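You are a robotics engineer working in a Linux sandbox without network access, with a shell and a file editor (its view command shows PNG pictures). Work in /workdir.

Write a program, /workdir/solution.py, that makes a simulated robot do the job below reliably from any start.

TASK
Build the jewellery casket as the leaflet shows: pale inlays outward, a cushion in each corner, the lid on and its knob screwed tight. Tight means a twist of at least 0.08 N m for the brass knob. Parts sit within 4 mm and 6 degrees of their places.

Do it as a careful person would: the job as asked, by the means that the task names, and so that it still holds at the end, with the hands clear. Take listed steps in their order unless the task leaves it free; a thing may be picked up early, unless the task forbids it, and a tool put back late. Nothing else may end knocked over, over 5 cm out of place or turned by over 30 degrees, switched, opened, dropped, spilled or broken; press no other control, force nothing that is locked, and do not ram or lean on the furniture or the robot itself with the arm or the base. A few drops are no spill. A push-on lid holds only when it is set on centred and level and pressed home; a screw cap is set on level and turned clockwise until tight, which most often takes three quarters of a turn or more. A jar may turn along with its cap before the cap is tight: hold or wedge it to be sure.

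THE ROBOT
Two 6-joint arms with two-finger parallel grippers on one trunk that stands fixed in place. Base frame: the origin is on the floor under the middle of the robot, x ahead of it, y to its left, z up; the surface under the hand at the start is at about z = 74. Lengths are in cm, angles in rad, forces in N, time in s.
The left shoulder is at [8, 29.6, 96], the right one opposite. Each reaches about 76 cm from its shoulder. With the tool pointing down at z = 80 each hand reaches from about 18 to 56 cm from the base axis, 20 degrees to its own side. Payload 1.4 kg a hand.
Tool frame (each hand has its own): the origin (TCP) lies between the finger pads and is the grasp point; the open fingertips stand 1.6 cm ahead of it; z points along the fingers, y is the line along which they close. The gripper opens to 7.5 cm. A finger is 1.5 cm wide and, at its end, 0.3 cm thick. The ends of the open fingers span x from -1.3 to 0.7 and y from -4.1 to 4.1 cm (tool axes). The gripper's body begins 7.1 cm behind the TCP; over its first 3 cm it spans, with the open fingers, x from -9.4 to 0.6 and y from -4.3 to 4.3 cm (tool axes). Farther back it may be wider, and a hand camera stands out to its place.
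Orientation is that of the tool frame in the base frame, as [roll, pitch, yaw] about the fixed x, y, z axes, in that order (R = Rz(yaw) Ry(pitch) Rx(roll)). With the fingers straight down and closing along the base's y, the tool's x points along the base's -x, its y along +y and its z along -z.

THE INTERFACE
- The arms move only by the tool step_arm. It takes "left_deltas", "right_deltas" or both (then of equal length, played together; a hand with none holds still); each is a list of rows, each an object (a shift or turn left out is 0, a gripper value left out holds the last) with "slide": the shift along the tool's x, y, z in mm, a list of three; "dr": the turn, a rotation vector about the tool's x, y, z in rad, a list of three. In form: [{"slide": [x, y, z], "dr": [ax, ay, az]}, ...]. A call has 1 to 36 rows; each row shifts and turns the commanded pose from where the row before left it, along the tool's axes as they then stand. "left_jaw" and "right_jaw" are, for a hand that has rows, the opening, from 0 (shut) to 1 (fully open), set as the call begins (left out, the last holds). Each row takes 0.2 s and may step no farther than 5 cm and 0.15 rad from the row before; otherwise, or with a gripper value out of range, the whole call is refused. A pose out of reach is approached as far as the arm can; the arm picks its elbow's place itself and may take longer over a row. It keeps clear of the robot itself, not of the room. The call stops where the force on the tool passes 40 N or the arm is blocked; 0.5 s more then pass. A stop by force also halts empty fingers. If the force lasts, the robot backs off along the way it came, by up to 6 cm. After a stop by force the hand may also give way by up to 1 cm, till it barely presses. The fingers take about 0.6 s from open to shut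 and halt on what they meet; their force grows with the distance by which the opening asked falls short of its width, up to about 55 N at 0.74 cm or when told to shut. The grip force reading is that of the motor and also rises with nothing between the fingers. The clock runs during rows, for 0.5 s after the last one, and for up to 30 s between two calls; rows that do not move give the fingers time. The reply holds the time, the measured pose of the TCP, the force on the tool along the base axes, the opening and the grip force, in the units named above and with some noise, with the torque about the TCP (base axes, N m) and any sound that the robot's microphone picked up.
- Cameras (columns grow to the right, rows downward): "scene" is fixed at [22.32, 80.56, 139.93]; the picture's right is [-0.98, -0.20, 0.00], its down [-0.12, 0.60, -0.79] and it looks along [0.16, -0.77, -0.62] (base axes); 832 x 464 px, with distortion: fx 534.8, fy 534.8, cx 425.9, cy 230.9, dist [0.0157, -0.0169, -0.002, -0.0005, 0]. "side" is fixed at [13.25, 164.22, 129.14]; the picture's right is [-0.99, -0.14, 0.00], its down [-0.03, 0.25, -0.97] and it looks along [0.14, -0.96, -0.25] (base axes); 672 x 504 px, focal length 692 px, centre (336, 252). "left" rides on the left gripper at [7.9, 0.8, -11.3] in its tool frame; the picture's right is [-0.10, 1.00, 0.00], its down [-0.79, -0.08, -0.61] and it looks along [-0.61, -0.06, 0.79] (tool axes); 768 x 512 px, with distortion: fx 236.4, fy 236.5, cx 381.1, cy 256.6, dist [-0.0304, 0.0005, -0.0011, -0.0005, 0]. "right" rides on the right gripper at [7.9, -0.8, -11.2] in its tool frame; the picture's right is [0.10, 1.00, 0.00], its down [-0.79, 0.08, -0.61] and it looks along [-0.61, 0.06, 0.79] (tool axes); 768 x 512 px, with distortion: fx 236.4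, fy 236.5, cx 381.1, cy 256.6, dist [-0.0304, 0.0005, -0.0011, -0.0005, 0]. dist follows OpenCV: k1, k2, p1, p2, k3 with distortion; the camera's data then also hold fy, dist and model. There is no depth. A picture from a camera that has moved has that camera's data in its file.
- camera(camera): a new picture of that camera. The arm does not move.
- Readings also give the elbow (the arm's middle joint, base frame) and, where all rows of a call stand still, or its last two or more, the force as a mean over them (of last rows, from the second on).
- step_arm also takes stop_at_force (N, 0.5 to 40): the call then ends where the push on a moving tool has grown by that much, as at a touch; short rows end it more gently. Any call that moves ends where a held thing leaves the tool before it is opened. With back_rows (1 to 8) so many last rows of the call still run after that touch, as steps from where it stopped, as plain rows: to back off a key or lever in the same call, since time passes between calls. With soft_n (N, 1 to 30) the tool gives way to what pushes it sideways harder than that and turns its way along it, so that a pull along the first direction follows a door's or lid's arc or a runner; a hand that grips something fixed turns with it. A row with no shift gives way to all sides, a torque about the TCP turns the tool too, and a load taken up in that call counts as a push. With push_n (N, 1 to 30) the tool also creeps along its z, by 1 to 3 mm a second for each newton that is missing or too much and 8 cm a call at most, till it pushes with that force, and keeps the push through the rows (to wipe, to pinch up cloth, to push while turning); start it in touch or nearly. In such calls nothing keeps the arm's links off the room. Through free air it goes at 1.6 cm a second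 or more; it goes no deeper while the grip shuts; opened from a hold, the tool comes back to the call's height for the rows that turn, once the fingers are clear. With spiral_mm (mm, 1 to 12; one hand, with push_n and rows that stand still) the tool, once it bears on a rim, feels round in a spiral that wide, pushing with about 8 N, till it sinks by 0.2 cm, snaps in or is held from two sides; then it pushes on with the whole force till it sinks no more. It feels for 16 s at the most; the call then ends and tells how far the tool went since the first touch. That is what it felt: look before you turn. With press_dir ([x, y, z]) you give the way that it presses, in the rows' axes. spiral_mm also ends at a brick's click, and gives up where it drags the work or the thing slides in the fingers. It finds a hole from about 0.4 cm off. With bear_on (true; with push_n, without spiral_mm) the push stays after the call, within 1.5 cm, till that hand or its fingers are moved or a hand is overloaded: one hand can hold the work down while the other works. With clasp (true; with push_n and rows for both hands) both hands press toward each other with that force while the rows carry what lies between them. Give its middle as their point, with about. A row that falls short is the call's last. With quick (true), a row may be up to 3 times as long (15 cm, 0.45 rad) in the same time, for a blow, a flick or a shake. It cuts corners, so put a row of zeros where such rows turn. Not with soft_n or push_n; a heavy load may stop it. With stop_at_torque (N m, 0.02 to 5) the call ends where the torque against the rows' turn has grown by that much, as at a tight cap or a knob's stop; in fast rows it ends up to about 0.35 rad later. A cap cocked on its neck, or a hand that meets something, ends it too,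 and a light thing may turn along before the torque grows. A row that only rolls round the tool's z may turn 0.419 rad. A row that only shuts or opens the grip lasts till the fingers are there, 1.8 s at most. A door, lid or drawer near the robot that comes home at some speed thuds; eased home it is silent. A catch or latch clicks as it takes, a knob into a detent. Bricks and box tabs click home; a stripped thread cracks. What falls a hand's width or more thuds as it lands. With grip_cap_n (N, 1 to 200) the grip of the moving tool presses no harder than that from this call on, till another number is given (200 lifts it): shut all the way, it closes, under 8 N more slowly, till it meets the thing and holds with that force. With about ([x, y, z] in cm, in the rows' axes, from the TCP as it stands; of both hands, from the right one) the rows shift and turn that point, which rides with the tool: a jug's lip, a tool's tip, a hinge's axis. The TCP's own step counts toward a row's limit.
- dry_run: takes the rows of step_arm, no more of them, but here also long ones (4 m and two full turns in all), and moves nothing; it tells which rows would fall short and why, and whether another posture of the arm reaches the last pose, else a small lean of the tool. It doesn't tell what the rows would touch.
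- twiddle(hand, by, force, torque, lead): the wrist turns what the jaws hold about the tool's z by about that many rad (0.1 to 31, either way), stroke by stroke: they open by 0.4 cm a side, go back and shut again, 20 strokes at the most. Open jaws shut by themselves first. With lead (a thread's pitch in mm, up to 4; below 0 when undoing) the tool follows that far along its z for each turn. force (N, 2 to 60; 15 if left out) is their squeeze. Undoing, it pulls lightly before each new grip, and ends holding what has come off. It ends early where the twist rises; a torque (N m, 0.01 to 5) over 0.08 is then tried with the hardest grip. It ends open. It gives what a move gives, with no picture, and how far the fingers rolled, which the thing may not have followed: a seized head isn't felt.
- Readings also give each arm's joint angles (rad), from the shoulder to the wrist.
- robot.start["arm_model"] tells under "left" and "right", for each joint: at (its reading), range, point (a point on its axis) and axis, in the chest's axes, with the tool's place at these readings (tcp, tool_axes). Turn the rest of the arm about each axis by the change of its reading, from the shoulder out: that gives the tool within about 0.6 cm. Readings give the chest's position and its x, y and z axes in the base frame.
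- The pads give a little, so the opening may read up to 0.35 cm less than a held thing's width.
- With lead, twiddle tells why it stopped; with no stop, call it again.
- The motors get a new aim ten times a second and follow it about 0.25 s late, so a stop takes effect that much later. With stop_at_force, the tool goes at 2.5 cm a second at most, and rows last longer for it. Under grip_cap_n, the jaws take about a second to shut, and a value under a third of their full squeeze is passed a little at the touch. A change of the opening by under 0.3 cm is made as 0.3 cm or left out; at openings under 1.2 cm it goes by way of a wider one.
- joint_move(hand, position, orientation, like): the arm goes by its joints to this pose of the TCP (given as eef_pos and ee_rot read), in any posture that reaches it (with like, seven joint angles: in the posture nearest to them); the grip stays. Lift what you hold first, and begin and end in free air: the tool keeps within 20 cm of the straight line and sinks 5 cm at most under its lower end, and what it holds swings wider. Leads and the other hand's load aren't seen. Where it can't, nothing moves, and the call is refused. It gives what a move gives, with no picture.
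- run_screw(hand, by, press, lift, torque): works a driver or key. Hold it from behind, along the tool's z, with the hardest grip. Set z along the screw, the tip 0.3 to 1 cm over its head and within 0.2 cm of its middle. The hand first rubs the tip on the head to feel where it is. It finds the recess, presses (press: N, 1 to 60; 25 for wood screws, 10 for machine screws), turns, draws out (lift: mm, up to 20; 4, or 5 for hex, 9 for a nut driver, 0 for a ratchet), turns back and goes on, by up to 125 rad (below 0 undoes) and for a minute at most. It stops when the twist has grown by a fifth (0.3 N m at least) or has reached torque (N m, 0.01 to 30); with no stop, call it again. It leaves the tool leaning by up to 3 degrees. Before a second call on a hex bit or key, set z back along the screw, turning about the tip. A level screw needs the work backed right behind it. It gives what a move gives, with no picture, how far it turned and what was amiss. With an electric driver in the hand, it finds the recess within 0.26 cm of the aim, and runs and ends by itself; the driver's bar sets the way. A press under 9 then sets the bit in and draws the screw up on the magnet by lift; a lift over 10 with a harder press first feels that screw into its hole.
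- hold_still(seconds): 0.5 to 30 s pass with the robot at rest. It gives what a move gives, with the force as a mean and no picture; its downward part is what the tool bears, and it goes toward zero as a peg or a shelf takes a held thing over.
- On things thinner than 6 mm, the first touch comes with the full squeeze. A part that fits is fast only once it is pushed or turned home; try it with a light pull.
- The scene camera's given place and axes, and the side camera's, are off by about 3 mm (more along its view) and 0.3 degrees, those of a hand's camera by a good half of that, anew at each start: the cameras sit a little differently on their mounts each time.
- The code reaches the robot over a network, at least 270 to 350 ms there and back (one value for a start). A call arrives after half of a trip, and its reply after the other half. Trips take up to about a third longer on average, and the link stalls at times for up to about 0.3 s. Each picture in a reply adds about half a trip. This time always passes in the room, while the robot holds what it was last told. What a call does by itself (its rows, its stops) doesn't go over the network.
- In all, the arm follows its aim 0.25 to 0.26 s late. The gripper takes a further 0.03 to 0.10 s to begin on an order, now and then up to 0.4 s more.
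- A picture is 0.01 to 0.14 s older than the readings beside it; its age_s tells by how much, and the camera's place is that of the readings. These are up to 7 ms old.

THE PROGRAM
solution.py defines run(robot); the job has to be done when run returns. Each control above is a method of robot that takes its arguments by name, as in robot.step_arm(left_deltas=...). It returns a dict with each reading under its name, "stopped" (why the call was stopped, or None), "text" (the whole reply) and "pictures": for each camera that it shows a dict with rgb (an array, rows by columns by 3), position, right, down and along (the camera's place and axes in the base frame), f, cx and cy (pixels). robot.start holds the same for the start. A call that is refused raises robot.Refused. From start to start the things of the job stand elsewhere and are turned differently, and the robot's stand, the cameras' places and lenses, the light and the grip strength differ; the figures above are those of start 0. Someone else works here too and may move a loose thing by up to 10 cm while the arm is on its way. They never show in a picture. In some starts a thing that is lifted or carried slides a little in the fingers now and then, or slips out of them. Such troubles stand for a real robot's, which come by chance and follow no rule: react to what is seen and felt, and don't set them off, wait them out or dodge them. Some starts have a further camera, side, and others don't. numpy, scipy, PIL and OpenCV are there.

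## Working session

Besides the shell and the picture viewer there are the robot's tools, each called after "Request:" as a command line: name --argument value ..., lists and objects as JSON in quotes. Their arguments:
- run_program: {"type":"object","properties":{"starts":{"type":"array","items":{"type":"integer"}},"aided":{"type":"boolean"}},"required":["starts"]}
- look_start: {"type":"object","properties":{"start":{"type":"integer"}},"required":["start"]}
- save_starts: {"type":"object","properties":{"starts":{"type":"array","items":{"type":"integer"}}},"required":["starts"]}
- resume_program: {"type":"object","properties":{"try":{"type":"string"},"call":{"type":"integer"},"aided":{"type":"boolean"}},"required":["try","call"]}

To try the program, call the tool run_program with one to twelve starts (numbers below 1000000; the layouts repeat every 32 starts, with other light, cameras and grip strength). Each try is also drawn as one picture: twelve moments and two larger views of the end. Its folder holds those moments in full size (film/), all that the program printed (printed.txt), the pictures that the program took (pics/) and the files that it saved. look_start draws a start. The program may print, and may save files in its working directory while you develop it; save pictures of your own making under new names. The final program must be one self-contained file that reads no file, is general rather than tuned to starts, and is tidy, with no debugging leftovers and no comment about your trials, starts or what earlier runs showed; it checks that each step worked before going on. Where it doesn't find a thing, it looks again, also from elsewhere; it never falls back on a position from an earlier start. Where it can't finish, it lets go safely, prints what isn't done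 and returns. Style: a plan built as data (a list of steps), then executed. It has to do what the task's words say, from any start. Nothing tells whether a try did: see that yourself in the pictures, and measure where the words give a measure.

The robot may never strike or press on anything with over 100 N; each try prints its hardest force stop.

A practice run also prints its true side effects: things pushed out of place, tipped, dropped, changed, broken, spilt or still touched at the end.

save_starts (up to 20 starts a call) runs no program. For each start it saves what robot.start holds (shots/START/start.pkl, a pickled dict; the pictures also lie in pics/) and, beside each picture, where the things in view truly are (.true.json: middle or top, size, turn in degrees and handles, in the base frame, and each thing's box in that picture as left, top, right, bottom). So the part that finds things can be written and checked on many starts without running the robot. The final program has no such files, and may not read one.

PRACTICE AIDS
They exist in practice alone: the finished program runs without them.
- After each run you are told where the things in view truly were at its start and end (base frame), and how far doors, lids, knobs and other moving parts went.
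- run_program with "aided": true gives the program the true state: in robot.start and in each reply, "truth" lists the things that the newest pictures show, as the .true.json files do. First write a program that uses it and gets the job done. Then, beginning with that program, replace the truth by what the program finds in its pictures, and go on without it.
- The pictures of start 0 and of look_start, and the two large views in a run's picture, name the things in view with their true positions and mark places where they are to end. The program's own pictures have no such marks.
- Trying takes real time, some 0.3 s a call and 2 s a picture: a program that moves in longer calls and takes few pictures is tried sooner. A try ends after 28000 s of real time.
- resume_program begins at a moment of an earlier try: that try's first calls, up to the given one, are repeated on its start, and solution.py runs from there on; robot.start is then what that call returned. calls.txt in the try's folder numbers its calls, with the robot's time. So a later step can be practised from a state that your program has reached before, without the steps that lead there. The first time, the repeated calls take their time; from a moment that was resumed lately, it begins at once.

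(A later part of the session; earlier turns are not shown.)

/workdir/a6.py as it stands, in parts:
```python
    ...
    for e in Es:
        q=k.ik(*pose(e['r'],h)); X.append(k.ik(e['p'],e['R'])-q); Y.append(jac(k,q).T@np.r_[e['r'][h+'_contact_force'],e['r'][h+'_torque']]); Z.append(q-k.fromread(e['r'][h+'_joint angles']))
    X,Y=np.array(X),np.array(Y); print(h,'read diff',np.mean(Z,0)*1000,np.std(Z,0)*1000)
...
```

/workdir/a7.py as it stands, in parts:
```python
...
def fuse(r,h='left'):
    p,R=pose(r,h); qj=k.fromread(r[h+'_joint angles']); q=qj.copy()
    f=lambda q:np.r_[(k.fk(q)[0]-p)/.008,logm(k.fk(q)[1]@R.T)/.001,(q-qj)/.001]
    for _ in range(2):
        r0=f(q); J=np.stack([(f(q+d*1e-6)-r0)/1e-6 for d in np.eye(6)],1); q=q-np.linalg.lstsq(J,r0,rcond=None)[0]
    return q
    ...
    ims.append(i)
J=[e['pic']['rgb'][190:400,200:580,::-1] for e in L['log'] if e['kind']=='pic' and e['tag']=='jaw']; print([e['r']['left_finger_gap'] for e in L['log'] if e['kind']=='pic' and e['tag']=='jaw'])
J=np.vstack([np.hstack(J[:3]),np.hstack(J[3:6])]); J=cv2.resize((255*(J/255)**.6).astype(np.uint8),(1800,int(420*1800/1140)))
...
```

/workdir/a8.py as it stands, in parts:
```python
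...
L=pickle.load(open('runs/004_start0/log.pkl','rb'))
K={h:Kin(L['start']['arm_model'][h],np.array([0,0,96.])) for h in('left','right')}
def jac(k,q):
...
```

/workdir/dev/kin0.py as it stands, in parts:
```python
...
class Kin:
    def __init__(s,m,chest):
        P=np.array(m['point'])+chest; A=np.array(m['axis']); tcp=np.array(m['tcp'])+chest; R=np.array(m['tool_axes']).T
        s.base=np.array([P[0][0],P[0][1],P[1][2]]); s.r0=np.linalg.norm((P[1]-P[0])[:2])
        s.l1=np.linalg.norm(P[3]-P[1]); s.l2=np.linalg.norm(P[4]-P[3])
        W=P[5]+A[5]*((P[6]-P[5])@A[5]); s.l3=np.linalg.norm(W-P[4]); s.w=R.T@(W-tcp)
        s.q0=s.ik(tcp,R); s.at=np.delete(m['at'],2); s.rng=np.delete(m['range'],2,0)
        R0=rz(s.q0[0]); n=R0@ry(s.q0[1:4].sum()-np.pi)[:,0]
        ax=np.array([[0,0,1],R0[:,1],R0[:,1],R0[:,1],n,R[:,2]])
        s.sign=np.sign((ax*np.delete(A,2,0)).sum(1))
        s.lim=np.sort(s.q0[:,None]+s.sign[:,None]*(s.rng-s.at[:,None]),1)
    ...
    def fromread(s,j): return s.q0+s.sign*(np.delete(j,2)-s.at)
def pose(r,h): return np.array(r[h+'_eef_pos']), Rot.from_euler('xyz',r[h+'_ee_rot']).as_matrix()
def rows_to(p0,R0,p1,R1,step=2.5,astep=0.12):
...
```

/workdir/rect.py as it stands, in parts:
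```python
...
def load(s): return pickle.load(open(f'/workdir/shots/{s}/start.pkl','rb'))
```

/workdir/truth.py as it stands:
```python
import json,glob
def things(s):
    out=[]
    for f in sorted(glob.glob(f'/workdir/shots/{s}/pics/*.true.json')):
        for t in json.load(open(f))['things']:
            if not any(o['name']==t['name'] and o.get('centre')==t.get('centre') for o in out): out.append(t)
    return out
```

View /workdir/v/a.png

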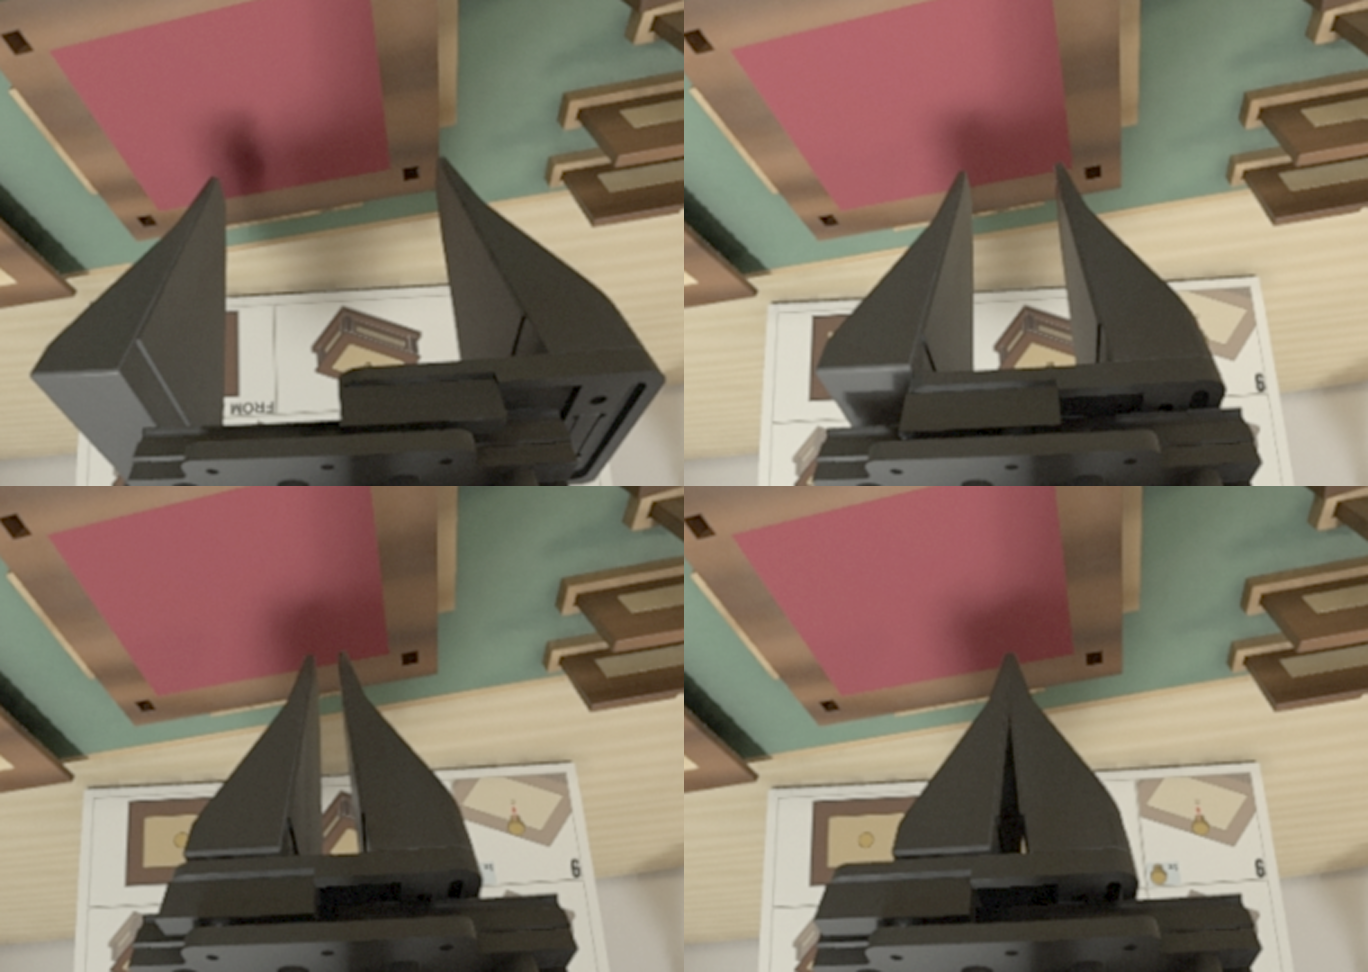

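```bash
mkdir -p /workdir/src; cd /workdir/src
cat > geom.py <<'EOF'
import numpy as np
from scipy.spatial.transform import Rotation

# ---------------------------------------------------------------- geometry

X, Y, Z = np.eye(3)
DOWN = np.diag([-1., 1., -1.])
DEG = np.pi / 180


def expm(v):
    return Rotation.from_rotvec(v).as_matrix()


def logm(R):
    return Rotation.from_matrix(R).as_rotvec()


def rx(a):
    c, s = np.cos(a), np.sin(a)
    return np.array([[1, 0, 0], [0, c, -s], [0, s, c]])


def ry(a):
    c, s = np.cos(a), np.sin(a)
    return np.array([[c, 0, s], [0, 1, 0], [-s, 0, c]])


def rz(a):
    c, s = np.cos(a), np.sin(a)
    return np.array([[c, -s, 0], [s, c, 0], [0, 0, 1]])


def frame(p=(0, 0, 0), R=None):
    T = np.eye(4)
    T[:3, 3] = p
    if R is not None:
        T[:3, :3] = R
    return T


def inv(T):
    return frame(-T[:3, :3].T @ T[:3, 3], T[:3, :3].T)


def apply(T, P):
    return np.asarray(P, float) @ T[:3, :3].T + T[:3, 3]


def moved(T, x):
    """T shifted by x[:3] and turned by x[3:] along its own axes."""
    return T @ frame(x[:3], expm(x[3:]))


def shifted(T, d):
    """T shifted along the base axes."""
    return frame(T[:3, 3] + d, T[:3, :3])


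def twisted(T, x):
    """T shifted by x[:3] and turned by x[3:] along the base axes."""
    return frame(T[:3, 3] + x[:3], expm(x[3:]) @ T[:3, :3])


def twist(A, B):
    """Shift and turn, along the base axes, that take A to B."""
    return np.r_[B[:3, 3] - A[:3, 3], logm(B[:3, :3] @ A[:3, :3].T)]


def apart(A, B):
    """Distance and angle between two frames."""
    x = twist(A, B)
    return np.linalg.norm(x[:3]), np.linalg.norm(x[3:])


def between(A, B, step=1.5, turn=0.1):
    """Frames along the straight way from A (left out) to B."""
    x = twist(A, B)
    n = int(max(1, np.ceil(np.linalg.norm(x[:3]) / step), np.ceil(np.linalg.norm(x[3:]) / turn)))
    return [twisted(A, x * i / n) for i in range(1, n + 1)]


def downward(yaw=0., pitch=0., roll=0.):
    """Tool axes with the fingers down, then leant ahead (pitch), to the left (roll) and yawed."""
    return rz(yaw) @ ry(-pitch) @ rx(roll) @ DOWN


def heading(T):
    return np.arctan2(T[1, 0], T[0, 0])


def wrapped(a):
    return (a + np.pi) % (2 * np.pi) - np.pi


def unit(v):
    return v / (np.linalg.norm(v, axis=-1, keepdims=True) + 1e-12)


def grid(*axes):
    return np.stack(np.meshgrid(*axes, indexing='ij'), -1).reshape(-1, len(axes))
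EOF
cat > solid.py <<'EOF'
from geom import *

# ---------------------------------------------------------------- solids made of boxes

AIR, TABLE, BEECH, FELT, WALNUT, VELVET, MAPLE, BRASS, UNKNOWN = range(9)
COLOURS = np.array([(1, 1, 1), (215, 185, 125), (215, 170, 105), (75, 110, 75), (115, 72, 42),
                    (145, 45, 52), (220, 190, 125), (190, 150, 50), (128, 128, 128)], float)


def box(x, y, z, material=AIR):
    """Each extent is a half width about zero or a pair of bounds."""
    spans = np.array([(-a, a) if np.isscalar(a) else sorted(a) for a in (x, y, z)], float)
    return spans[:, 0], spans[:, 1], material


def cut(solid, *voids):
    """The boxes that are left of a box once the voids are taken out of it."""
    boxes = [solid]
    for void_lo, void_hi, _ in voids:
        left = []
        for lo, hi, material in boxes:
            if (np.minimum(hi, void_hi) - np.maximum(lo, void_lo) <= 1e-6).any():
                left.append((lo, hi, material))
                continue
            for a in (2, 0, 1):
                axis = np.arange(3) == a
                if void_lo[a] > lo[a] + 1e-6:
                    left.append((lo, np.where(axis, void_lo, hi), material))
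                    lo = np.where(axis, void_lo, lo)
                if void_hi[a] < hi[a] - 1e-6:
                    left.append((np.where(axis, void_hi, lo), hi, material))
                    hi = np.where(axis, void_hi, hi)
        boxes = left
    return boxes


class Shape:
    """A union of boxes, with sample points (P) and directions (D) along its edges."""

    def __init__(self, boxes, spacing=0.5):
        self.lo, self.hi, self.mat = (np.array(column) for column in zip(*boxes))
        self.bounds = np.array([self.lo.min(0), self.hi.max(0)])
        points, axes = [], []
        for lo, size in zip(self.lo, self.hi - self.lo):
            for a in np.flatnonzero((size > 0.12) & (size < 100)):
                n = int(max(1, round(min(size[a] / spacing, 1.7 * (size[a] / spacing) ** 0.75))))
                points.append(lo + size * np.roll(grid((np.arange(n) + 0.5) / n, (0, 1), (0, 1)), a, 1))
                axes += [a] * 4 * n
        P, A, E = np.vstack(points), np.array(axes), np.eye(3)
        around = np.sort([self.material(P + 0.02 * (u * E[(A + 1) % 3] + v * E[(A + 2) % 3]))
                          for u in (-1, 1) for v in (-1, 1)], 0)
        air = (around == AIR).sum(0)
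        keep = np.flatnonzero((air == 1) | (air == 3) | ((air == 2) & (around[2] != around[3])))
        keep = keep[np.unique(np.round(2 * P[keep] / spacing + 0.13), axis=0, return_index=True)[1]]
        self.P, self.D = P[keep], E[A[keep]]

    def material(self, P):
        inside = ((P[:, None] > self.lo) & (P[:, None] < self.hi)).all(2)
        return np.where(inside.any(1), self.mat[::-1][inside[:, ::-1].argmax(1)], AIR)

    def cast(self, origin, rays):
        """The rays that hit, with the length, material and face axis of each hit."""
        k = 1 / np.where(np.abs(rays) < 1e-9, 1e-9, rays).T
        a, b = (self.bounds - origin)[:, :, None] * k
        near = np.flatnonzero(np.minimum(a, b).max(0) < np.maximum(a, b).min(0))
        k = k[:, near]
        best, mat, axis = np.full(len(near), np.inf), np.zeros(len(near), int), np.zeros(len(near), int)
        for lo, hi, material in zip(self.lo - origin, self.hi - origin, self.mat) if len(near) else ():
            a, b = lo[:, None] * k, hi[:, None] * k
            enter = np.minimum(a, b)
            t = enter.max(0)
            hit = np.flatnonzero((t < np.maximum(a, b).min(0)) & (t > 0) & (t < best + 1e-4))
            best[hit], mat[hit], axis[hit] = t[hit], material, enter[:, hit].argmax(0)
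        ok = np.isfinite(best)
        return near[ok], best[ok], mat[ok], axis[ok]


class Body:
    """A named shape at a pose T in the base frame."""

    def __init__(self, name, shape, T):
        self.name, self.shape, self.T = name, shape, T


def cast(bodies, origin, rays):
    """For each ray: length to the first hit, its material, the body's number and the normal."""
    n = len(rays)
    length, mat, who, normal = np.full(n, 1e4), np.full(n, UNKNOWN), np.full(n, -1), np.zeros((n, 3))
    for j, body in enumerate(bodies):
        R = body.T[:3, :3]
        local = rays @ R
        hits = body.shape.cast((origin - body.T[:3, 3]) @ R, local)
        nearer = hits[1] < length[hits[0]]
        i, t, material, axis = (column[nearer] for column in hits)
        length[i], mat[i], who[i] = t, material, j
        normal[i] = -np.sign(local[i, axis])[:, None] * R.T[axis]
    return length, mat, who, normal
EOF
cd /workdir; python - <<'EOF'
import pickle
g,Ts=pickle.load(open('v/ba.pkl','rb'))
print({k:round(float(v),3) for k,v in g.items()})
import json
print(json.dumps(json.load(open('shots/0/pics/000_left.true.json')),indent=0)[:1500].replace('\n',' '))
from truth import things
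for t in things(0): print({k:v for k,v in t.items() if k not in('box',)})
EOF
```

```text
{'mx0': -20.482, 'mx1': 11.473, 'my0': -36.996, 'my1': 37.001, 'mb': 0.728, 'mz': 75.1, 'bz': 74.968, 'bx': 7.192, 'by': 9.59, 'bt': 76.639, 'hx': 5.607, 'hy': 8.005, 'hs': 0.463, 'vx': 4.999, 'vy': 6.905, 'cw': 0.988, 'cg': 0.073, 'cz': 75.807, 'clx': 3.485, 'cly': 4.987, 'sx': -15.499, 'sy': 0.747, 'sw': 1.407, 'sl': 9.659, 'sz': 76.347, 'sp': 5.502, 'ss': 0.483, 'rx0': 8.389, 'rp': 4.3, 'ry': 24.51, 'rz': 76.021, 'rw': 0.545, 're': 0.619, 'L': 7.42, 'S': 5.029, 'pt': 0.345, 'ph': 4.923, 'LD': 7.873, 'SD': 5.476, 'dt': 0.2, 'dh': 3.329, 'ie': 1.553, 'iz0': 1.704, 'iz1': 3.21, 'lx': 3.697, 'ly': -24.991, 'lw': 6.739, 'll': 9.178, 'lz0': 77.157, 'lz1': 77.712, 'liw': 4.217, 'lil': 6.604, 'gy': 2.598, 'gw': 0.264, 'gd': 0.278, 'sd': 1.603, 'pw': 0.877, 'pg': 0.396, 'pd': 0.38, 'pH': 6.188, 'tH': 1.25, 'tw': 0.42, 'x0': -0.003, 'x1': -0.009, 'x2': -0.001, 'x3': 0.028, 'y0': 0.011, 'y1': 0.003, 'y2': 0.02, 'y3': -0.002, 'a0': -0.001, 'a1': -0.004, 'a2': 0.012, 'a3': 0.002}
{ "time_s": 0.0, "things": [ { "name": "corner post", "centre": [ 40.5, 25.8, 78.2 ], "size": [ 1.8, 1.8, 6.2 ], "yaw": 7.0, "tilt": 0, "foot_top_z": [ 75.1, 81.3 ], "box": [ 389, 185, 406, 213 ] }, { "name": "corner post", "centre": [ 26.6, 26.7, 78.2 ], "size": [ 1.8, 1.8, 6.2 ], "yaw": -94.0, "tilt": 0, "foot_top_z": [ 75.1, 81.4 ], "box": [ 377, 82, 395, 106 ] }, { "name": "corner post", "centre": [ 22.3, 26.8, 77.1 ], "size": [ 1.8, 1.8, 6.2 ], "yaw": -10.0, "tilt": 0, "foot_top_z": [ 74.0, 80.3 ], "box": [ 371, 36, 389, 59 ] }, { "name": "corner post", "centre": [ 23.7, -16.6, 77.1 ], "size": [ 1.8, 1.8, 6.2 ], "yaw": -48.0, "tilt": 0, "foot_top_z": [ 74.0, 80.3 ], "box": [ 56, 137, 108, 166 ] }, { "name": "long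 side panel", "centre": [ 53.4, 34.5, 77.6 ], "size": [ 14.9, 0.7, 5.0 ], "yaw": -90.0, "tilt": 0, "foot_top_z": [ 75.1, 80.1 ], "box": [ 412, 234, 496, 263 ] }, { "name": "long side panel", "centre": [ 49.1, 34.5, 77.6 ], "size": [ 14.9, 0.7, 5.0 ], "yaw": -90.0, "tilt": 0, "foot_top_z": [ 75.1, 80.1 ], "box": [ 409, 214, 499, 246 ] }, { "name": "short end panel", "centre": [ 44.8, 34.5, 77.6 ], "size": [ 10.1, 0.7, 5.0 ], "yaw": -90.0, "tilt": 0, "foot_top_z": [ 75.1, 80.1 ], "box": [ 419, 195, 487, 222 ] }, { "name": "short end panel", "centre": [ 40.5, 34.5, 77.6 ], "size": [ 10.1, 0.7, 5.0 ], "yaw": -90.0, "tilt": 0, "foot_top_z": [ 75.1, 80.1 ], "box": [ 416, 171, 488, 199 ] }, { "name": "long divider", "centre": [ 36.2, 34.5, 76.8 ], "size": [ 15.8, 0.4, 3
{'name': 'corner post', 'centre': [40.5, 25.8, 78.2], 'size': [1.8, 1.8, 6.2], 'yaw': 7.0, 'tilt': 0, 'foot_top_z': [75.1, 81.3]}
{'name': 'corner post', 'centre': [26.6, 26.7, 78.2], 'size': [1.8, 1.8, 6.2], 'yaw': -94.0, 'tilt': 0, 'foot_top_z': [75.1, 81.4]}
{'name': 'corner post', 'centre': [22.3, 26.8, 77.1], 'size': [1.8, 1.8, 6.2], 'yaw': -10.0, 'tilt': 0, 'foot_top_z': [74.0, 80.3]}
{'name': 'corner post', 'centre': [23.7, -16.6, 77.1], 'size': [1.8, 1.8, 6.2], 'yaw': -48.0, 'tilt': 0, 'foot_top_z': [74.0, 80.3]}
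{'name': 'long side panel', 'centre': [53.4, 34.5, 77.6], 'size': [14.9, 0.7, 5.0], 'yaw': -90.0, 'tilt': 0, 'foot_top_z': [75.1, 80.1]}
{'name': 'long side panel', 'centre': [49.1, 34.5, 77.6], 'size': [14.9, 0.7, 5.0], 'yaw': -90.0, 'tilt': 0, 'foot_top_z': [75.1, 80.1]}
{'name': 'short end panel', 'centre': [44.8, 34.5, 77.6], 'size': [10.1, 0.7, 5.0], 'yaw': -90.0, 'tilt': 0, 'foot_top_z': [75.1, 80.1]}
{'name': 'short end panel', 'centre': [40.5, 34.5, 77.6], 'size': [10.1, 0.7, 5.0], 'yaw': -90.0, 'tilt': 0, 'foot_top_z': [75.1, 80.1]}
{'name': 'long divider', 'centre': [36.2, 34.5, 76.8], 'size': [15.8, 0.4, 3.4], 'yaw': -90.0, 'tilt': 0, 'foot_top_z': [75.1, 78.5]}
{'name': 'cross divider', 'centre': [31.9, 34.5, 76.8], 'size': [11.0, 0.4, 3.4], 'yaw': -90.0, 'tilt': 0, 'foot_top_z': [75.1, 78.5]}
{'name': 'cross divider', 'centre': [27.6, 34.5, 76.8], 'size': [11.0, 0.4, 3.4], 'yaw': -90.0, 'tilt': 0, 'foot_top_z': [75.1, 78.5]}
{'name': 'red velvet cushion', 'centre': [37.4, -18.9, 76.5], 'size': [4.3, 4.3, 2.8], 'yaw': 177.0, 'tilt': 0, 'foot_top_z': [75.1, 77.9]}
{'name': 'red velvet cushion', 'centre': [28.7, -28.7, 76.0], 'size': [4.3, 4.3, 2.8], 'yaw': 53.0, 'tilt': 18, 'foot_top_z': [73.8, 78.3]}
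{'name': 'red velvet cushion', 'centre': [25.0, -7.8, 76.5], 'size': [4.3, 4.3, 2.8], 'yaw': 69.0, 'tilt': 0, 'foot_top_z': [75.1, 77.9]}
{'name': 'red velvet cushion', 'centre': [23.4, 8.8, 76.2], 'size': [4.3, 4.3, 2.8], 'yaw': 131.0, 'tilt': 23, 'foot_top_z': [73.7, 78.6]}
{'name': 'casket lid', 'centre': [48.7, -15.0, 77.5], 'size': [18.4, 13.6, 2.0], 'yaw': -90.0, 'tilt': 0, 'foot_top_z': [76.5, 78.5]}
```

```bash
cd /workdir/src
cat > kit.py <<'EOF'
from solid import *

# ---------------------------------------------------------------- the kit
# The bench frame has its origin on the floor under the middle of the casket's base.

TABLE_Z, MAT_Z, FLOOR_Z, RIM_Z = 74.0, 75.1, 76.7, 81.7
MAT_X, MAT_Y = (-20.5, 11.5), 37.0
HOLE_X, HOLE_Y, SLOT_Y = 5.6, 8.0, 2.6
POST_HALF, POST_TALL, TENON_TALL = 0.89, 6.25, 1.25
PANEL_HALF, PANEL_TALL, DIVIDER_HALF, DIVIDER_TALL = 0.35, 5.0, 0.2, 3.4
STRIP_X, STRIP_Z, STRIP_HOLES = -15.5, 76.4, (-7.5, -2.0, 3.5, 9.0)
RACK_X, RACK_PITCH, RACK_Y, RACK_Z = 8.4, 4.3, 24.5, 76.08
LID_REST, LID_PLUG, LID_TOP, STUD_TOP = (3.7, -25.0, 76.5), 0.7, 1.28, 2.0
CUSHION_HALF, CUSHION_TALL = 2.15, 2.8
CORNERS = ((1, 1), (-1, 1), (-1, -1), (1, -1))


def panel_shape(half_length, grooves):
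    """Lies along y with its inlay facing -x and its origin in the middle of its lower edge."""
    voids = [box((0.06, 1), (y - 0.255, y + 0.255), 9) for y in grooves]
    return Shape(cut(box(PANEL_HALF, half_length, (0, PANEL_TALL), WALNUT), *voids)
                 + [box((-PANEL_HALF, -0.3), half_length - 1.58, (1.76, 3.27), MAPLE)])


def divider_shape(half_length, slots, slot_z):
    voids = [box(1, (y - 0.255, y + 0.255), slot_z) for y in slots]
    return Shape(cut(box(DIVIDER_HALF, half_length, (0, DIVIDER_TALL), MAPLE), *voids))


# A post has its origin at the tip of its tenon and its grooves in the faces toward -x and -y.
POST = Shape(cut(box(POST_HALF, POST_HALF, (TENON_TALL, POST_TALL), WALNUT),
                 box((-2, -0.5), 0.4, 9), box(0.4, (-2, -0.5), 9))
             + [box(0.43, 0.43, (0, TENON_TALL), WALNUT)], 0.3)
LONG_PANEL = panel_shape(7.44, (-SLOT_Y, SLOT_Y))
SHORT_PANEL = panel_shape(5.04, (0,))
LONG_DIVIDER = divider_shape(7.88, (-SLOT_Y, SLOT_Y), (1.67, 9))
CROSS_DIVIDER = divider_shape(5.48, (0,), (-9, 1.73))
RACKED = (LONG_PANEL, LONG_PANEL, SHORT_PANEL, SHORT_PANEL, LONG_DIVIDER, CROSS_DIVIDER, CROSS_DIVIDER)
LID = Shape([box(4.6, 7.0, (0, LID_PLUG), WALNUT), box(6.76, 9.19, (LID_PLUG, LID_TOP), WALNUT),
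             box(4.21, 6.6, (LID_TOP - 0.05, LID_TOP), MAPLE)])
CUSHION = Shape([box(CUSHION_HALF, CUSHION_HALF, (0, CUSHION_TALL), UNKNOWN)])
KNOB = Shape([box(1.5, 1.5, (0, 2.6), UNKNOWN)])


def bench_shape():
    """The table, the mat, and what is fixed on it: base, cleats, holed strip and rack."""
    boxes = [box(150, 150, (70, TABLE_Z), TABLE), box(MAT_X, MAT_Y, (TABLE_Z, 75.03), BEECH),
             box((MAT_X[0] + 0.74, MAT_X[1] - 0.74), MAT_Y - 0.73, (74.5, 75.15), FELT)]
    holes = [box((a * HOLE_X - 0.47, a * HOLE_X + 0.47), (b * HOLE_Y - 0.47, b * HOLE_Y + 0.47), 99)
             for a, b in CORNERS]
    boxes += cut(box(7.19, 9.59, (MAT_Z, FLOOR_Z), WALNUT), *holes)
    boxes.append(box(5.0, 6.9, (FLOOR_Z - 0.1, FLOOR_Z), VELVET))
    for a in (-1, 1):
        boxes += [box((a * 7.27, a * 8.25), 4.99, (MAT_Z, 75.87), BEECH),
                  box(3.49, (a * 9.67, a * 10.65), (MAT_Z, 75.87), BEECH)]
    holes = [box((STRIP_X - 0.48, STRIP_X + 0.48), (y - 0.48, y + 0.48), 99) for y in STRIP_HOLES]
    boxes += cut(box((STRIP_X - 1.41, STRIP_X + 1.41), (-8.91, 10.41), (MAT_Z, STRIP_Z), BEECH), *holes)
    for k, shape in enumerate(RACKED):
        middle, half = np.array([RACK_X - k * RACK_PITCH, RACK_Y]), shape.bounds[1, :2]
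        outer, inner = half + (0.54, 0.6), half + 0.05
        boxes += cut(box(*zip(middle - outer, middle + outer), (MAT_Z, RACK_Z), BEECH),
                     box(*zip(middle - inner, middle + inner), 99))
    return Shape(boxes)


BENCH = bench_shape()
EOF
cat > see.py <<'EOF'
import cv2
from kit import *

# ---------------------------------------------------------------- fitting the model to pictures

# Slices through a finger in the tool frame: z, least x, greatest x, inner y, outer y.
FINGER = np.array([(1.6, -0.5, 0.7, 0.0, 0.3), (0.0, -2.0, 0.8, 0.07, 0.87), (-2.0, -4.0, 0.85, 0.16, 1.66),
                   (-4.3, -8.5, 1.0, 0.26, 2.76), (-6.9, -9.2, 0.7, 0.3, 2.8)])


class View:
    """A picture, with the camera's pose as told and as fitted (T)."""

    def __init__(self, picture):
        self.rgb = picture['rgb'].astype(np.float32)
        self.h, self.w = self.rgb.shape[:2]
        self.f = np.array([picture['f'], picture.get('fy', picture['f'])])
        self.c = np.array([picture['cx'], picture['cy']])
        self.dist = np.array(picture.get('dist', np.zeros(5)), float)
        U, _, V = np.linalg.svd(np.stack([picture['right'], picture['down'], picture['along']], 1))
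        self.told = self.T = frame(picture['position'], U @ V)
        self.mask = np.zeros((self.h, self.w), bool)

    def pixels(self, C):
        """Pixels of points given in the camera's frame."""
        xy = np.clip(C[..., :2] / np.maximum(C[..., 2:], 1e-3), -2.6, 2.6)
        x, y = xy[..., 0], xy[..., 1]
        k1, k2, p1, p2, k3 = self.dist
        r = x * x + y * y
        g = 1 + r * (k1 + r * (k2 + r * k3))
        return np.stack([x * g + 2 * p1 * x * y + p2 * (r + 2 * x * x),
                         y * g + p1 * (r + 2 * y * y) + 2 * p2 * x * y], -1) * self.f + self.c

    def project(self, P):
        return self.pixels(apply(inv(self.T), P))

    def rays(self, uv):
        C = np.ones((len(uv), 3))
        C[:, :2] = (uv - self.c) / self.f
        for _ in range(4):
            C[:, :2] += (uv - self.pixels(C)) / self.f
        return C @ self.T[:3, :3].T

    def shows(self, P, margin=3):
        """Which points lie inside the picture and off the masked part."""
        C = apply(inv(self.T), P)
        uv = self.pixels(C)
        spread = np.linalg.norm(C[:, :2] / np.maximum(C[:, 2:], 1e-3) * self.f / (self.w, self.h), axis=1)
        ok = ((C[:, 2] > 2) & (spread < 0.9) & (uv > margin).all(1)
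              & (uv < (self.w - 1 - margin, self.h - 1 - margin)).all(1))
        u, v = np.round(uv[ok]).astype(int).T
        ok[ok] = ~self.mask[v, u]
        return ok

    def sample(self, uv, image=None):
        uv = uv.astype(np.float32)
        return cv2.remap(self.rgb if image is None else image, uv[..., 0], uv[..., 1],
                         cv2.INTER_LINEAR, borderMode=cv2.BORDER_REPLICATE)

    def mask_gripper(self, mount, gap):
        """Masks the hand's own fingers and body; mount is the camera's pose in the tool frame."""
        mask = np.zeros((self.h, self.w), np.uint8)
        solids = [grid((-9, 1.0), (-5, 5), (-7.5, -5.7)), grid((-8, 0.8), (-3.6, 3.6), (-13, -7))]
        for side in (-1, 1):
            rings = [grid(s[1:3], side * (gap / 2 + s[3:]), s[:1]) for s in FINGER]
            solids += [np.vstack(pair) for pair in zip(rings, rings[1:])]
        for P in solids:
            uv = np.round(self.pixels(apply(inv(mount), P))).astype(np.int32)
            cv2.fillConvexPoly(mask, cv2.convexHull(uv), 1)
        self.mask = cv2.dilate(mask, np.ones((9, 9))) > 0


def tone(colour):
    """Log brightness and red-green balance: what edges are told by."""
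    level = np.log(colour + 12)
    return np.stack([level.mean(-1), 2.5 * (level[..., 1] - level[..., 0])], -1)


def visible_edges(view, bodies, wanted, room=2.0):
    """Edge points of the wanted bodies that show a clean step, with their normals and that step."""
    P = np.vstack([apply(b.T, b.shape.P) for b in wanted])
    D = np.vstack([b.shape.D @ b.T[:3, :3].T for b in wanted])
    eye = view.T[:3, 3]
    i = np.flatnonzero(view.shows(P))
    rays = P[i] - eye
    i = i[cast(bodies, eye, rays)[0] > 1 - 0.03 / np.linalg.norm(rays, axis=1)]
    uv = view.project(P[i])
    normal = unit(view.project(P[i] + 0.01 * D[i]) - uv)[:, ::-1] * (1, -1)
    probes = uv[:, None] + np.array([-room, -0.25, 0.25, room])[:, None] * normal[:, None]
    _, mat, _, N = cast(bodies, eye, view.rays(probes.reshape(-1, 2)))
    mat, N = mat.reshape(-1, 4), N.reshape(-1, 4, 3)
    even = ((mat[:, ::2] == mat[:, 1::2]) & ((N[:, ::2] * N[:, 1::2]).sum(2) > 0.9)).all(1)
    shade = tone(COLOURS[mat[:, 1:3]] * (0.55 + 0.45 * N[:, 1:3, 2:].clip(-0.5, 1)))
    step = shade[:, 1] - shade[:, 0]
    ok = even & (np.linalg.norm(step, axis=1) > 0.2) & (mat != UNKNOWN).all(1)
    return P[i][ok], normal[ok], step[ok]


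def find_edges(view, P, normal, step, reach):
    """Searches along each normal for the expected step; gives its pixel and a weight."""
    def profile(at, offsets):
        line = at[:, None] + offsets[:, None] * normal[:, None]
        return sum(view.sample(line + a * normal[:, None, ::-1] * (-1, 1)) for a in (-1.2, 0, 1.2)) / 3

    if not len(P):
        return np.zeros((0, 2)), np.zeros(0)
    pitch, k = (0.5, 3) if reach < 9 else (1.0, 2)
    n = round(reach / pitch) + k + 1
    offsets, at = np.arange(-n, n + 1) * pitch, view.project(P)
    tones = tone(profile(at, offsets))
    rise, e = tones[:, 2 * k:] - tones[:, :-2 * k], unit(step)[:, None]
    score = (rise * e).sum(2) - 0.4 * np.abs(rise[..., 0] * e[..., 1] - rise[..., 1] * e[..., 0])
    offsets, peak = offsets[k:-k], np.zeros(score.shape, bool)
    peak[:, 1:-1] = (score[:, 1:-1] >= score[:, :-2]) & (score[:, 1:-1] > score[:, 2:])
    worth = np.minimum(score / np.linalg.norm(step, axis=1)[:, None], 1) * np.exp(-0.5 * (offsets / reach) ** 2)
    worth = np.where(peak & (score > 0.12), worth, 0)
    at, worth = at + offsets[worth.argmax(1), None] * normal, worth.max(1)
    near = np.arange(-5, 6) * 0.5
    for _ in range(2 if reach < 9 else 0):
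        c = profile(at, near)
        w = np.maximum((np.diff(c, axis=1) * (c[:, 8] - c[:, 2])[:, None]).sum(2), 0) ** 2 * np.hanning(12)[1:-1]
        at = at + ((w * (near[1:] - 0.25)).sum(1) / (w.sum(1) + 1e-9))[:, None] * normal
    return at, np.where(worth > 0.2, np.minimum(1.5 * worth, 1), 0)


def align(thing, views, bodies, wanted, sigma, reaches, prior=None):
    """Moves thing (a view, or the one wanted body) till the wanted edges lie on those in the views.

    sigma is how far it may be from the prior along and about its own axes, as six numbers or as a
    root of their covariance. Gives the share of edge points that match, and how many do.
    """
    prior = thing.T if prior is None else prior
    root = np.linalg.inv(np.diag(sigma) if np.ndim(sigma) == 1 else sigma)

    def misses(T):
        out = []
        for view, (P, normal, at) in zip(views, found):
            to_camera = inv(T) if thing is view else inv(view.T) @ T @ inv(start)
            out.append(((view.pixels(apply(to_camera, P)) - at) * normal).sum(1))
        return np.concatenate(out)

    for reach in reaches:
        start, found, weight = thing.T, [], []
        for view in views:
            P, normal, step = visible_edges(view, bodies, wanted)
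            at, w = find_edges(view, P, normal, step, reach)
            found.append((P, normal, at))
            weight.append(w)
        weight = np.concatenate(weight)
        if weight.sum() < 4:
            return 0., 0
        for scale in (reach / 2, reach / 3, reach / 5, max(reach / 8, 0.4)):
            r = misses(thing.T)
            J = np.stack([(misses(moved(thing.T, 1e-4 * d)) - r) / 1e-4 for d in np.eye(6)], 1)
            w = weight / (1 + (r / scale) ** 2) ** 2 / max(scale, 0.7) ** 2
            off = twist(np.eye(4), inv(prior) @ thing.T)
            thing.T = moved(thing.T, -np.linalg.solve(J.T @ (J * w[:, None]) + root.T @ root,
                                                      J.T @ (w * r) + root.T @ root @ off))
    matched = (np.abs(misses(thing.T)) < 1) & (weight > 0)
    return matched.mean(), matched.sum()


def felt_and_velvet(view):
    """How green and how red each pixel is, each from 0 to 1."""
    r, g, b = np.moveaxis(np.log(cv2.GaussianBlur(view.rgb, (0, 0), 1.2) + 6), -1, 0)
    return np.dstack([np.minimum(g - r + 0.03, g - b - 0.05) / 0.08, (r - 2 * g + b - 0.5) / 0.2]).clip(0, 1)


def aim_roughly(view, bodies, span=0.14):
    """Turns the camera till felt and velvet lie where the picture has them."""
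    uv = grid(np.arange(4, view.w, 9), np.arange(4, view.h, 9))
    rays = view.rays(uv[~view.mask[uv[:, 1], uv[:, 0]]].astype(float))
    length, mat, _, _ = cast(bodies, view.T[:3, 3], rays)
    known = (mat != UNKNOWN) & (length < 90)
    if known.sum() < 50:
        return
    P = (view.T[:3, 3] + length[:, None] * rays)[known]
    want = np.stack([np.where(mat[known] == FELT, 1, -1), np.where(mat[known] == VELVET, 2, -1)], 1)
    maps = np.dstack([cv2.GaussianBlur(felt_and_velvet(view), (0, 0), 3), np.ones((view.h, view.w))])
    maps[view.mask] = 0
    maps = np.pad(maps[1:-1, 1:-1], ((1, 1), (1, 1), (0, 0))).astype(np.float32)

    def score(T):
        m = view.sample(view.pixels(apply(inv(T), P))[None], maps)[0]
        return ((2 * m[:, :2] - m[:, 2:]) * want).sum() / max(m[:, 2].sum(), 0.7 * len(P))

    for step, n in ((span / 3, 3), (span / 7, 1), (span / 14, 1)):
        turns = grid(*[np.arange(-n, n + 1) * step] * 3)
        view.T = max((moved(view.T, np.r_[0, 0, 0, turn]) for turn in turns), key=score)
EOF
cat > arm.py <<'EOF'
from geom import *

# ---------------------------------------------------------------- the arms

# How far each joint's command leads its reading while it turns up, and while it turns down (rad).
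LEAD_UP = np.array([0.006, 0.022, 0.010, 0.011, 0.017, 0.014])
LEAD_DOWN = np.array([-0.009, -0.032, -0.022, -0.018, -0.017, -0.014])
BACKLASH = 0.0035


class Chain:
    """Closed-form kinematics of one arm: swing, shoulder, elbow, wrist pitch, wrist lean and roll."""

    def __init__(self, model, chest):
        points, axes = np.array(model['point']) + chest, np.array(model['axis'])
        tool = frame(np.array(model['tcp']) + chest, np.array(model['tool_axes']).T)
        wrist = points[5] + axes[5] * ((points[6] - points[5]) @ axes[5])
        self.base = np.r_[points[0, :2], points[1, 2]]
        self.offset = np.linalg.norm((points[1] - points[0])[:2])
        self.links = np.linalg.norm(np.diff([points[1], points[3], points[4], wrist], axis=0), axis=1)
        self.wrist = apply(inv(tool), wrist)
        self.q0, self.at = self.inverse(tool), np.delete(model['at'], 2)
        self.sign = np.sign((self.joints(self.q0)[1] * np.delete(axes, 2, 0)).sum(1))
        span = np.delete(model['range'], 2, 0) - self.at[:, None]
        self.limits = np.sort(self.q0[:, None] + self.sign[:, None] * span, 1)

    def joints(self, q):
        """A point on each joint's axis, those axes, and the tool's pose."""
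        swing, pitch = rz(q[0]), np.cumsum(q[1:4])
        steps = np.stack([self.links * np.sin(pitch), np.zeros(3), self.links * np.cos(pitch)], 1)
        points = self.base + np.cumsum(np.vstack([self.offset * X, steps]), 0) @ swing.T
        hand = swing @ ry(pitch[2] - np.pi)
        R = hand @ rx(q[4]) @ DOWN @ rz(q[5])
        return (np.vstack([self.base, points, points[3]]), np.array([Z, *[swing[:, 1]] * 3, hand[:, 0], R[:, 2]]),
                frame(points[3] - R @ self.wrist, R))

    def forward(self, q):
        return self.joints(q)[2]

    def jacobian(self, q):
        points, axes, T = self.joints(q)
        return np.hstack([np.cross(axes, T[:3, 3] - points), axes]).T

    def inverse(self, T):
        """Joints for a pose; beyond reach the elbow's angle comes out negative."""
        wrist = apply(T, self.wrist) - self.base
        swing = np.arctan2(wrist[1], wrist[0])
        M = rz(-swing) @ T[:3, :3]
        pitch, lean = np.arctan2(M[0, 2], M[2, 2]) % (2 * np.pi), np.arcsin(np.clip(M[1, 2], -1, 1))
        upper, fore, last = self.links
        out = np.hypot(*wrist[:2]) - self.offset - last * np.sin(pitch)
        up = wrist[2] - last * np.cos(pitch)
        bend = (out * out + up * up - upper ** 2 - fore ** 2) / (2 * upper * fore)
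        elbow = np.arccos(max(bend, -1)) if bend <= 1 else -np.sqrt(2 * (bend - 1))
        shoulder = np.arctan2(out, up) - np.arctan2(fore * np.sin(elbow), upper + fore * np.cos(elbow))
        roll = heading((ry(pitch - np.pi) @ rx(lean) @ DOWN).T @ M)
        return np.array([swing, shoulder, elbow, pitch - shoulder - elbow, lean, roll])


class Calibration:
    """Learns from the hand's camera where the tool truly is for given joint readings."""

    # Joint offsets, tool shift, stand shift, backlash, sag, stand tilt, joint gains.
    SIGMA = np.repeat([0.05, 1.0, 0.7, 0.003, 0.01, 0.005, 0.01], [6, 3, 3, 6, 5, 2, 6])
    WEIGHT = np.repeat([12., 250.], 3)
    TYPICAL = np.array([0, 0.8, 1.3, 1.0, 0, 0])

    def __init__(self, chain):
        self.chain, self.theta = chain, np.zeros(len(self.SIGMA))
        self.sights, self.latest = [], None

    def features(self, q, slack):
        J, T, pitch = self.chain.jacobian(q), self.chain.forward(q), np.sin(np.cumsum(q[1:4]))
        ahead, aside, _ = T[:3, 2] @ rz(q[0])
        sag = J[:, [1, 1, 2, 3, 4]] * (pitch[0], pitch[1], pitch[1], 0.3 * pitch[2] + 0.7 * ahead, aside)
        return T, np.hstack([J, np.vstack([T[:3, :3], np.zeros((3, 3))]), np.eye(6)[:, :3], J * slack, sag,
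                             np.eye(6)[:, 3:5], J * (q - self.TYPICAL)]) * self.SIGMA

    def tool(self, q, slack):
        T, F = self.features(q, slack)
        error = F @ self.theta
        if self.latest is not None:
            where, rest = self.latest
            distance, angle = apart(where, T)
            error = error + rest * np.exp(-(distance / 12) ** 2 - (angle / 0.5) ** 2)
        return twisted(T, error)

    def learn(self, q, slack, true):
        T, F = self.features(q, slack)
        error = twist(T, true)
        self.sights = [s for s in self.sights if apart(s[0], T) > (1.0, 0) or apart(s[0], T)[1] > 0.1]
        self.sights.append((T, F * self.WEIGHT[:, None], error * self.WEIGHT))
        A, y = np.vstack([s[1] for s in self.sights]), np.concatenate([s[2] for s in self.sights])
        self.theta = np.linalg.solve(A.T @ A + np.eye(A.shape[1]), A.T @ y)
        self.latest = T, error - F @ self.theta


class Arm:
    """One arm: keeps track of its command and moves the tool by its true pose."""

    def __init__(self, robot, side):
        self.robot, self.side = robot, side
        self.chain = Chain(robot.start['arm_model'][side], np.array(robot.start['chest position']))
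        self.calibration = Calibration(self.chain)
        self.q, self.slack = self.chain.q0, np.zeros(6)
        self.take(robot.start)
        self.command = self.q

    def take(self, reply):
        """Reads a reply: the position is steady, the angles are not, so the two are blended."""
        side, self.reply = self.side, reply
        self.read = frame(reply[side + '_eef_pos'], Rotation.from_euler('xyz', reply[side + '_ee_rot']).as_matrix())
        chain = self.chain
        q = chain.q0 + chain.sign * (np.delete(reply[side + '_joint angles'], 2) - chain.at)
        weight = np.repeat([1 / 0.006, 1 / 0.001], 3)
        A = np.vstack([chain.jacobian(q) * weight[:, None], np.eye(6) / 0.001])
        q = q + np.linalg.lstsq(A, np.r_[twist(chain.forward(q), self.read) * weight, np.zeros(6)], rcond=None)[0]
        self.slack = np.clip(self.slack + (q - self.q) / BACKLASH, -1, 1)
        self.q = q
        self.gap, self.squeeze = reply[side + '_finger_gap'], reply[side + '_finger_force']
        self.force = np.array(reply[side + '_contact_force'])

    @property
    def tool(self):
        return self.calibration.tool(self.q, self.slack)

    def joints_for(self, T, slack=None):
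        """The joint readings at which the tool truly is at T."""
        slack, aim = self.slack if slack is None else slack, T
        for _ in range(4):
            q = self.chain.inverse(aim)
            aim = twisted(aim, twist(self.calibration.tool(q, slack), T))
        return self.chain.inverse(aim)

    def send(self, commands, jaw=None, **options):
        """Plays joint commands as rows, one each."""
        rows, last = [], self.chain.forward(self.command)
        for q in commands:
            T = self.chain.forward(q)
            for step in between(last, T, 4.8, 0.145):
                x = twist(np.eye(4), inv(last) @ step)
                rows.append({'slide': (10 * x[:3]).tolist(), 'dr': x[3:].tolist()})
                last = step
        if jaw is not None:
            options[self.side + '_jaw'] = float(np.clip(jaw / 7.5, 0, 1))
        for i in range(0, len(rows), 36):
            self.take(self.robot.step_arm(**{self.side + '_deltas': rows[i:i + 36]}, **options))
            if self.reply['stopped']:
                break
        self.command = commands[-1]
        return self.reply
EOF
cd /workdir; cat > dev/dbg.py <<'EOF'
import sys; sys.path.insert(0,'/workdir/src')
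from see import *
from arm import *
import pickle
np.set_printoptions(precision=3,suppress=True,linewidth=200)
def draw(view,bodies,wanted=None,s=2,mask=True,room=.3,col=(255,255,0)):
    im=cv2.resize((255*(view.rgb/255)**.65).astype(np.uint8),None,fx=s,fy=s,interpolation=cv2.INTER_CUBIC)[...,::-1].copy()
    P,_,_=visible_edges(view,bodies,wanted or bodies,room)
    for p in view.project(P): cv2.circle(im,tuple(np.round(((p+.5)*s-.5)*16).astype(int)),11,col,-1,cv2.LINE_AA,4)
    if mask:
        cs,_=cv2.findContours(cv2.resize(view.mask.astype(np.uint8),None,fx=s,fy=s,interpolation=cv2.INTER_NEAREST),cv2.RETR_LIST,cv2.CHAIN_APPROX_NONE); cv2.drawContours(im,cs,-1,(0,0,255),1)
    return im
def zoom(view,bodies,wanted,P,w=120,W=480,**k):
    s=max(1,round(W/w)); im=draw(view,bodies,wanted,s,**k); c=(view.project(np.array(P,float))+.5)*s
    return cv2.warpAffine(im,np.array([[1,0,W/2-int(c[0])],[0,1,W/2-int(c[1])]],float),(W,W))
def tile(ims,cols,out='/workdir/v/a.png'):
    ims=list(ims)+[ims[0]*0]*(-len(ims)%cols)
    cv2.imwrite(out,np.vstack([np.hstack(ims[i:i+cols]) for i in range(0,len(ims),cols)]))
def kit_bodies(bx,by):
    S=frame((bx,by,0))
    return [Body('bench',BENCH,S)]+[Body(f'r{k}',s,S@frame((RACK_X-k*RACK_PITCH,RACK_Y,MAT_Z))) for k,s in enumerate(RACKED)]+[Body('lid',LID,S@frame(LID_REST))]
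EOF
cat > t1.py <<'EOF'
import sys; sys.path.insert(0,'dev')
from dbg import *
import time
L=pickle.load(open('runs/005_start0/log.pkl','rb'))
class R: start=L['start']
a=Arm(R,'left'); B=kit_bodies(45,10); ims=[]
for e in [e for e in L['log'] if e['kind']=='pic' and e['tag']=='jaw']:
    a.take(e['r']); v=View(e['pic']); mount=inv(a.read)@v.told; v.mask_gripper(mount,a.gap); t=time.time()
    if not a.calibration.sights: aim_roughly(v,B)
    else: v.T=a.tool@mount
    r=align(v,[v],B,B,[1,1,1,.1,.1,.1],(24,12,6,3,2) if not a.calibration.sights else (4,2)); 
    print(r,time.time()-t,twist(a.tool,v.T@inv(mount)),mount[:3,3]); a.calibration.learn(a.q,a.slack,v.T@inv(mount)); ims.append(draw(v,B,s=1))
tile([ims[i] for i in (0,2,4,5)],2)
EOF
python t1.py
```

```text
(np.float64(0.8814070351758794), np.int64(877)) 0.33469152450561523 [ 0.164  0.034  0.195  0.028 -0.031 -0.093] [  7.931   0.66  -11.13 ]
(np.float64(0.8722772277227723), np.int64(881)) 0.08684086799621582 [-0.002  0.001 -0.004 -0.    -0.001  0.001] [  7.918   0.678 -11.138]
(np.float64(0.8869223205506391), np.int64(902)) 0.08509683609008789 [-0.029 -0.012 -0.029 -0.001  0.    -0.   ] [  7.894   0.676 -11.16 ]
(np.float64(0.8798828125), np.int64(901)) 0.08765363693237305 [ 0.005 -0.004 -0.006  0.001  0.001  0.   ] [  7.904   0.675 -11.161]
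(np.float64(0.8758486905916586), np.int64(903)) 0.08227753639221191 [ 0.011 -0.007  0.001 -0.    -0.001  0.   ] [  7.922   0.694 -11.163]
(np.float64(0.87776708373436), np.int64(912)) 0.08455324172973633 [ 0.006 -0.006  0.003 -0.001 -0.    -0.001] [  7.913   0.661 -11.172]
(np.float64(0.8863409770687937), np.int64(889)) 0.08341741561889648 [ 0.003 -0.006  0.009  0.001  0.001  0.   ] [  7.934   0.68  -11.156]
```

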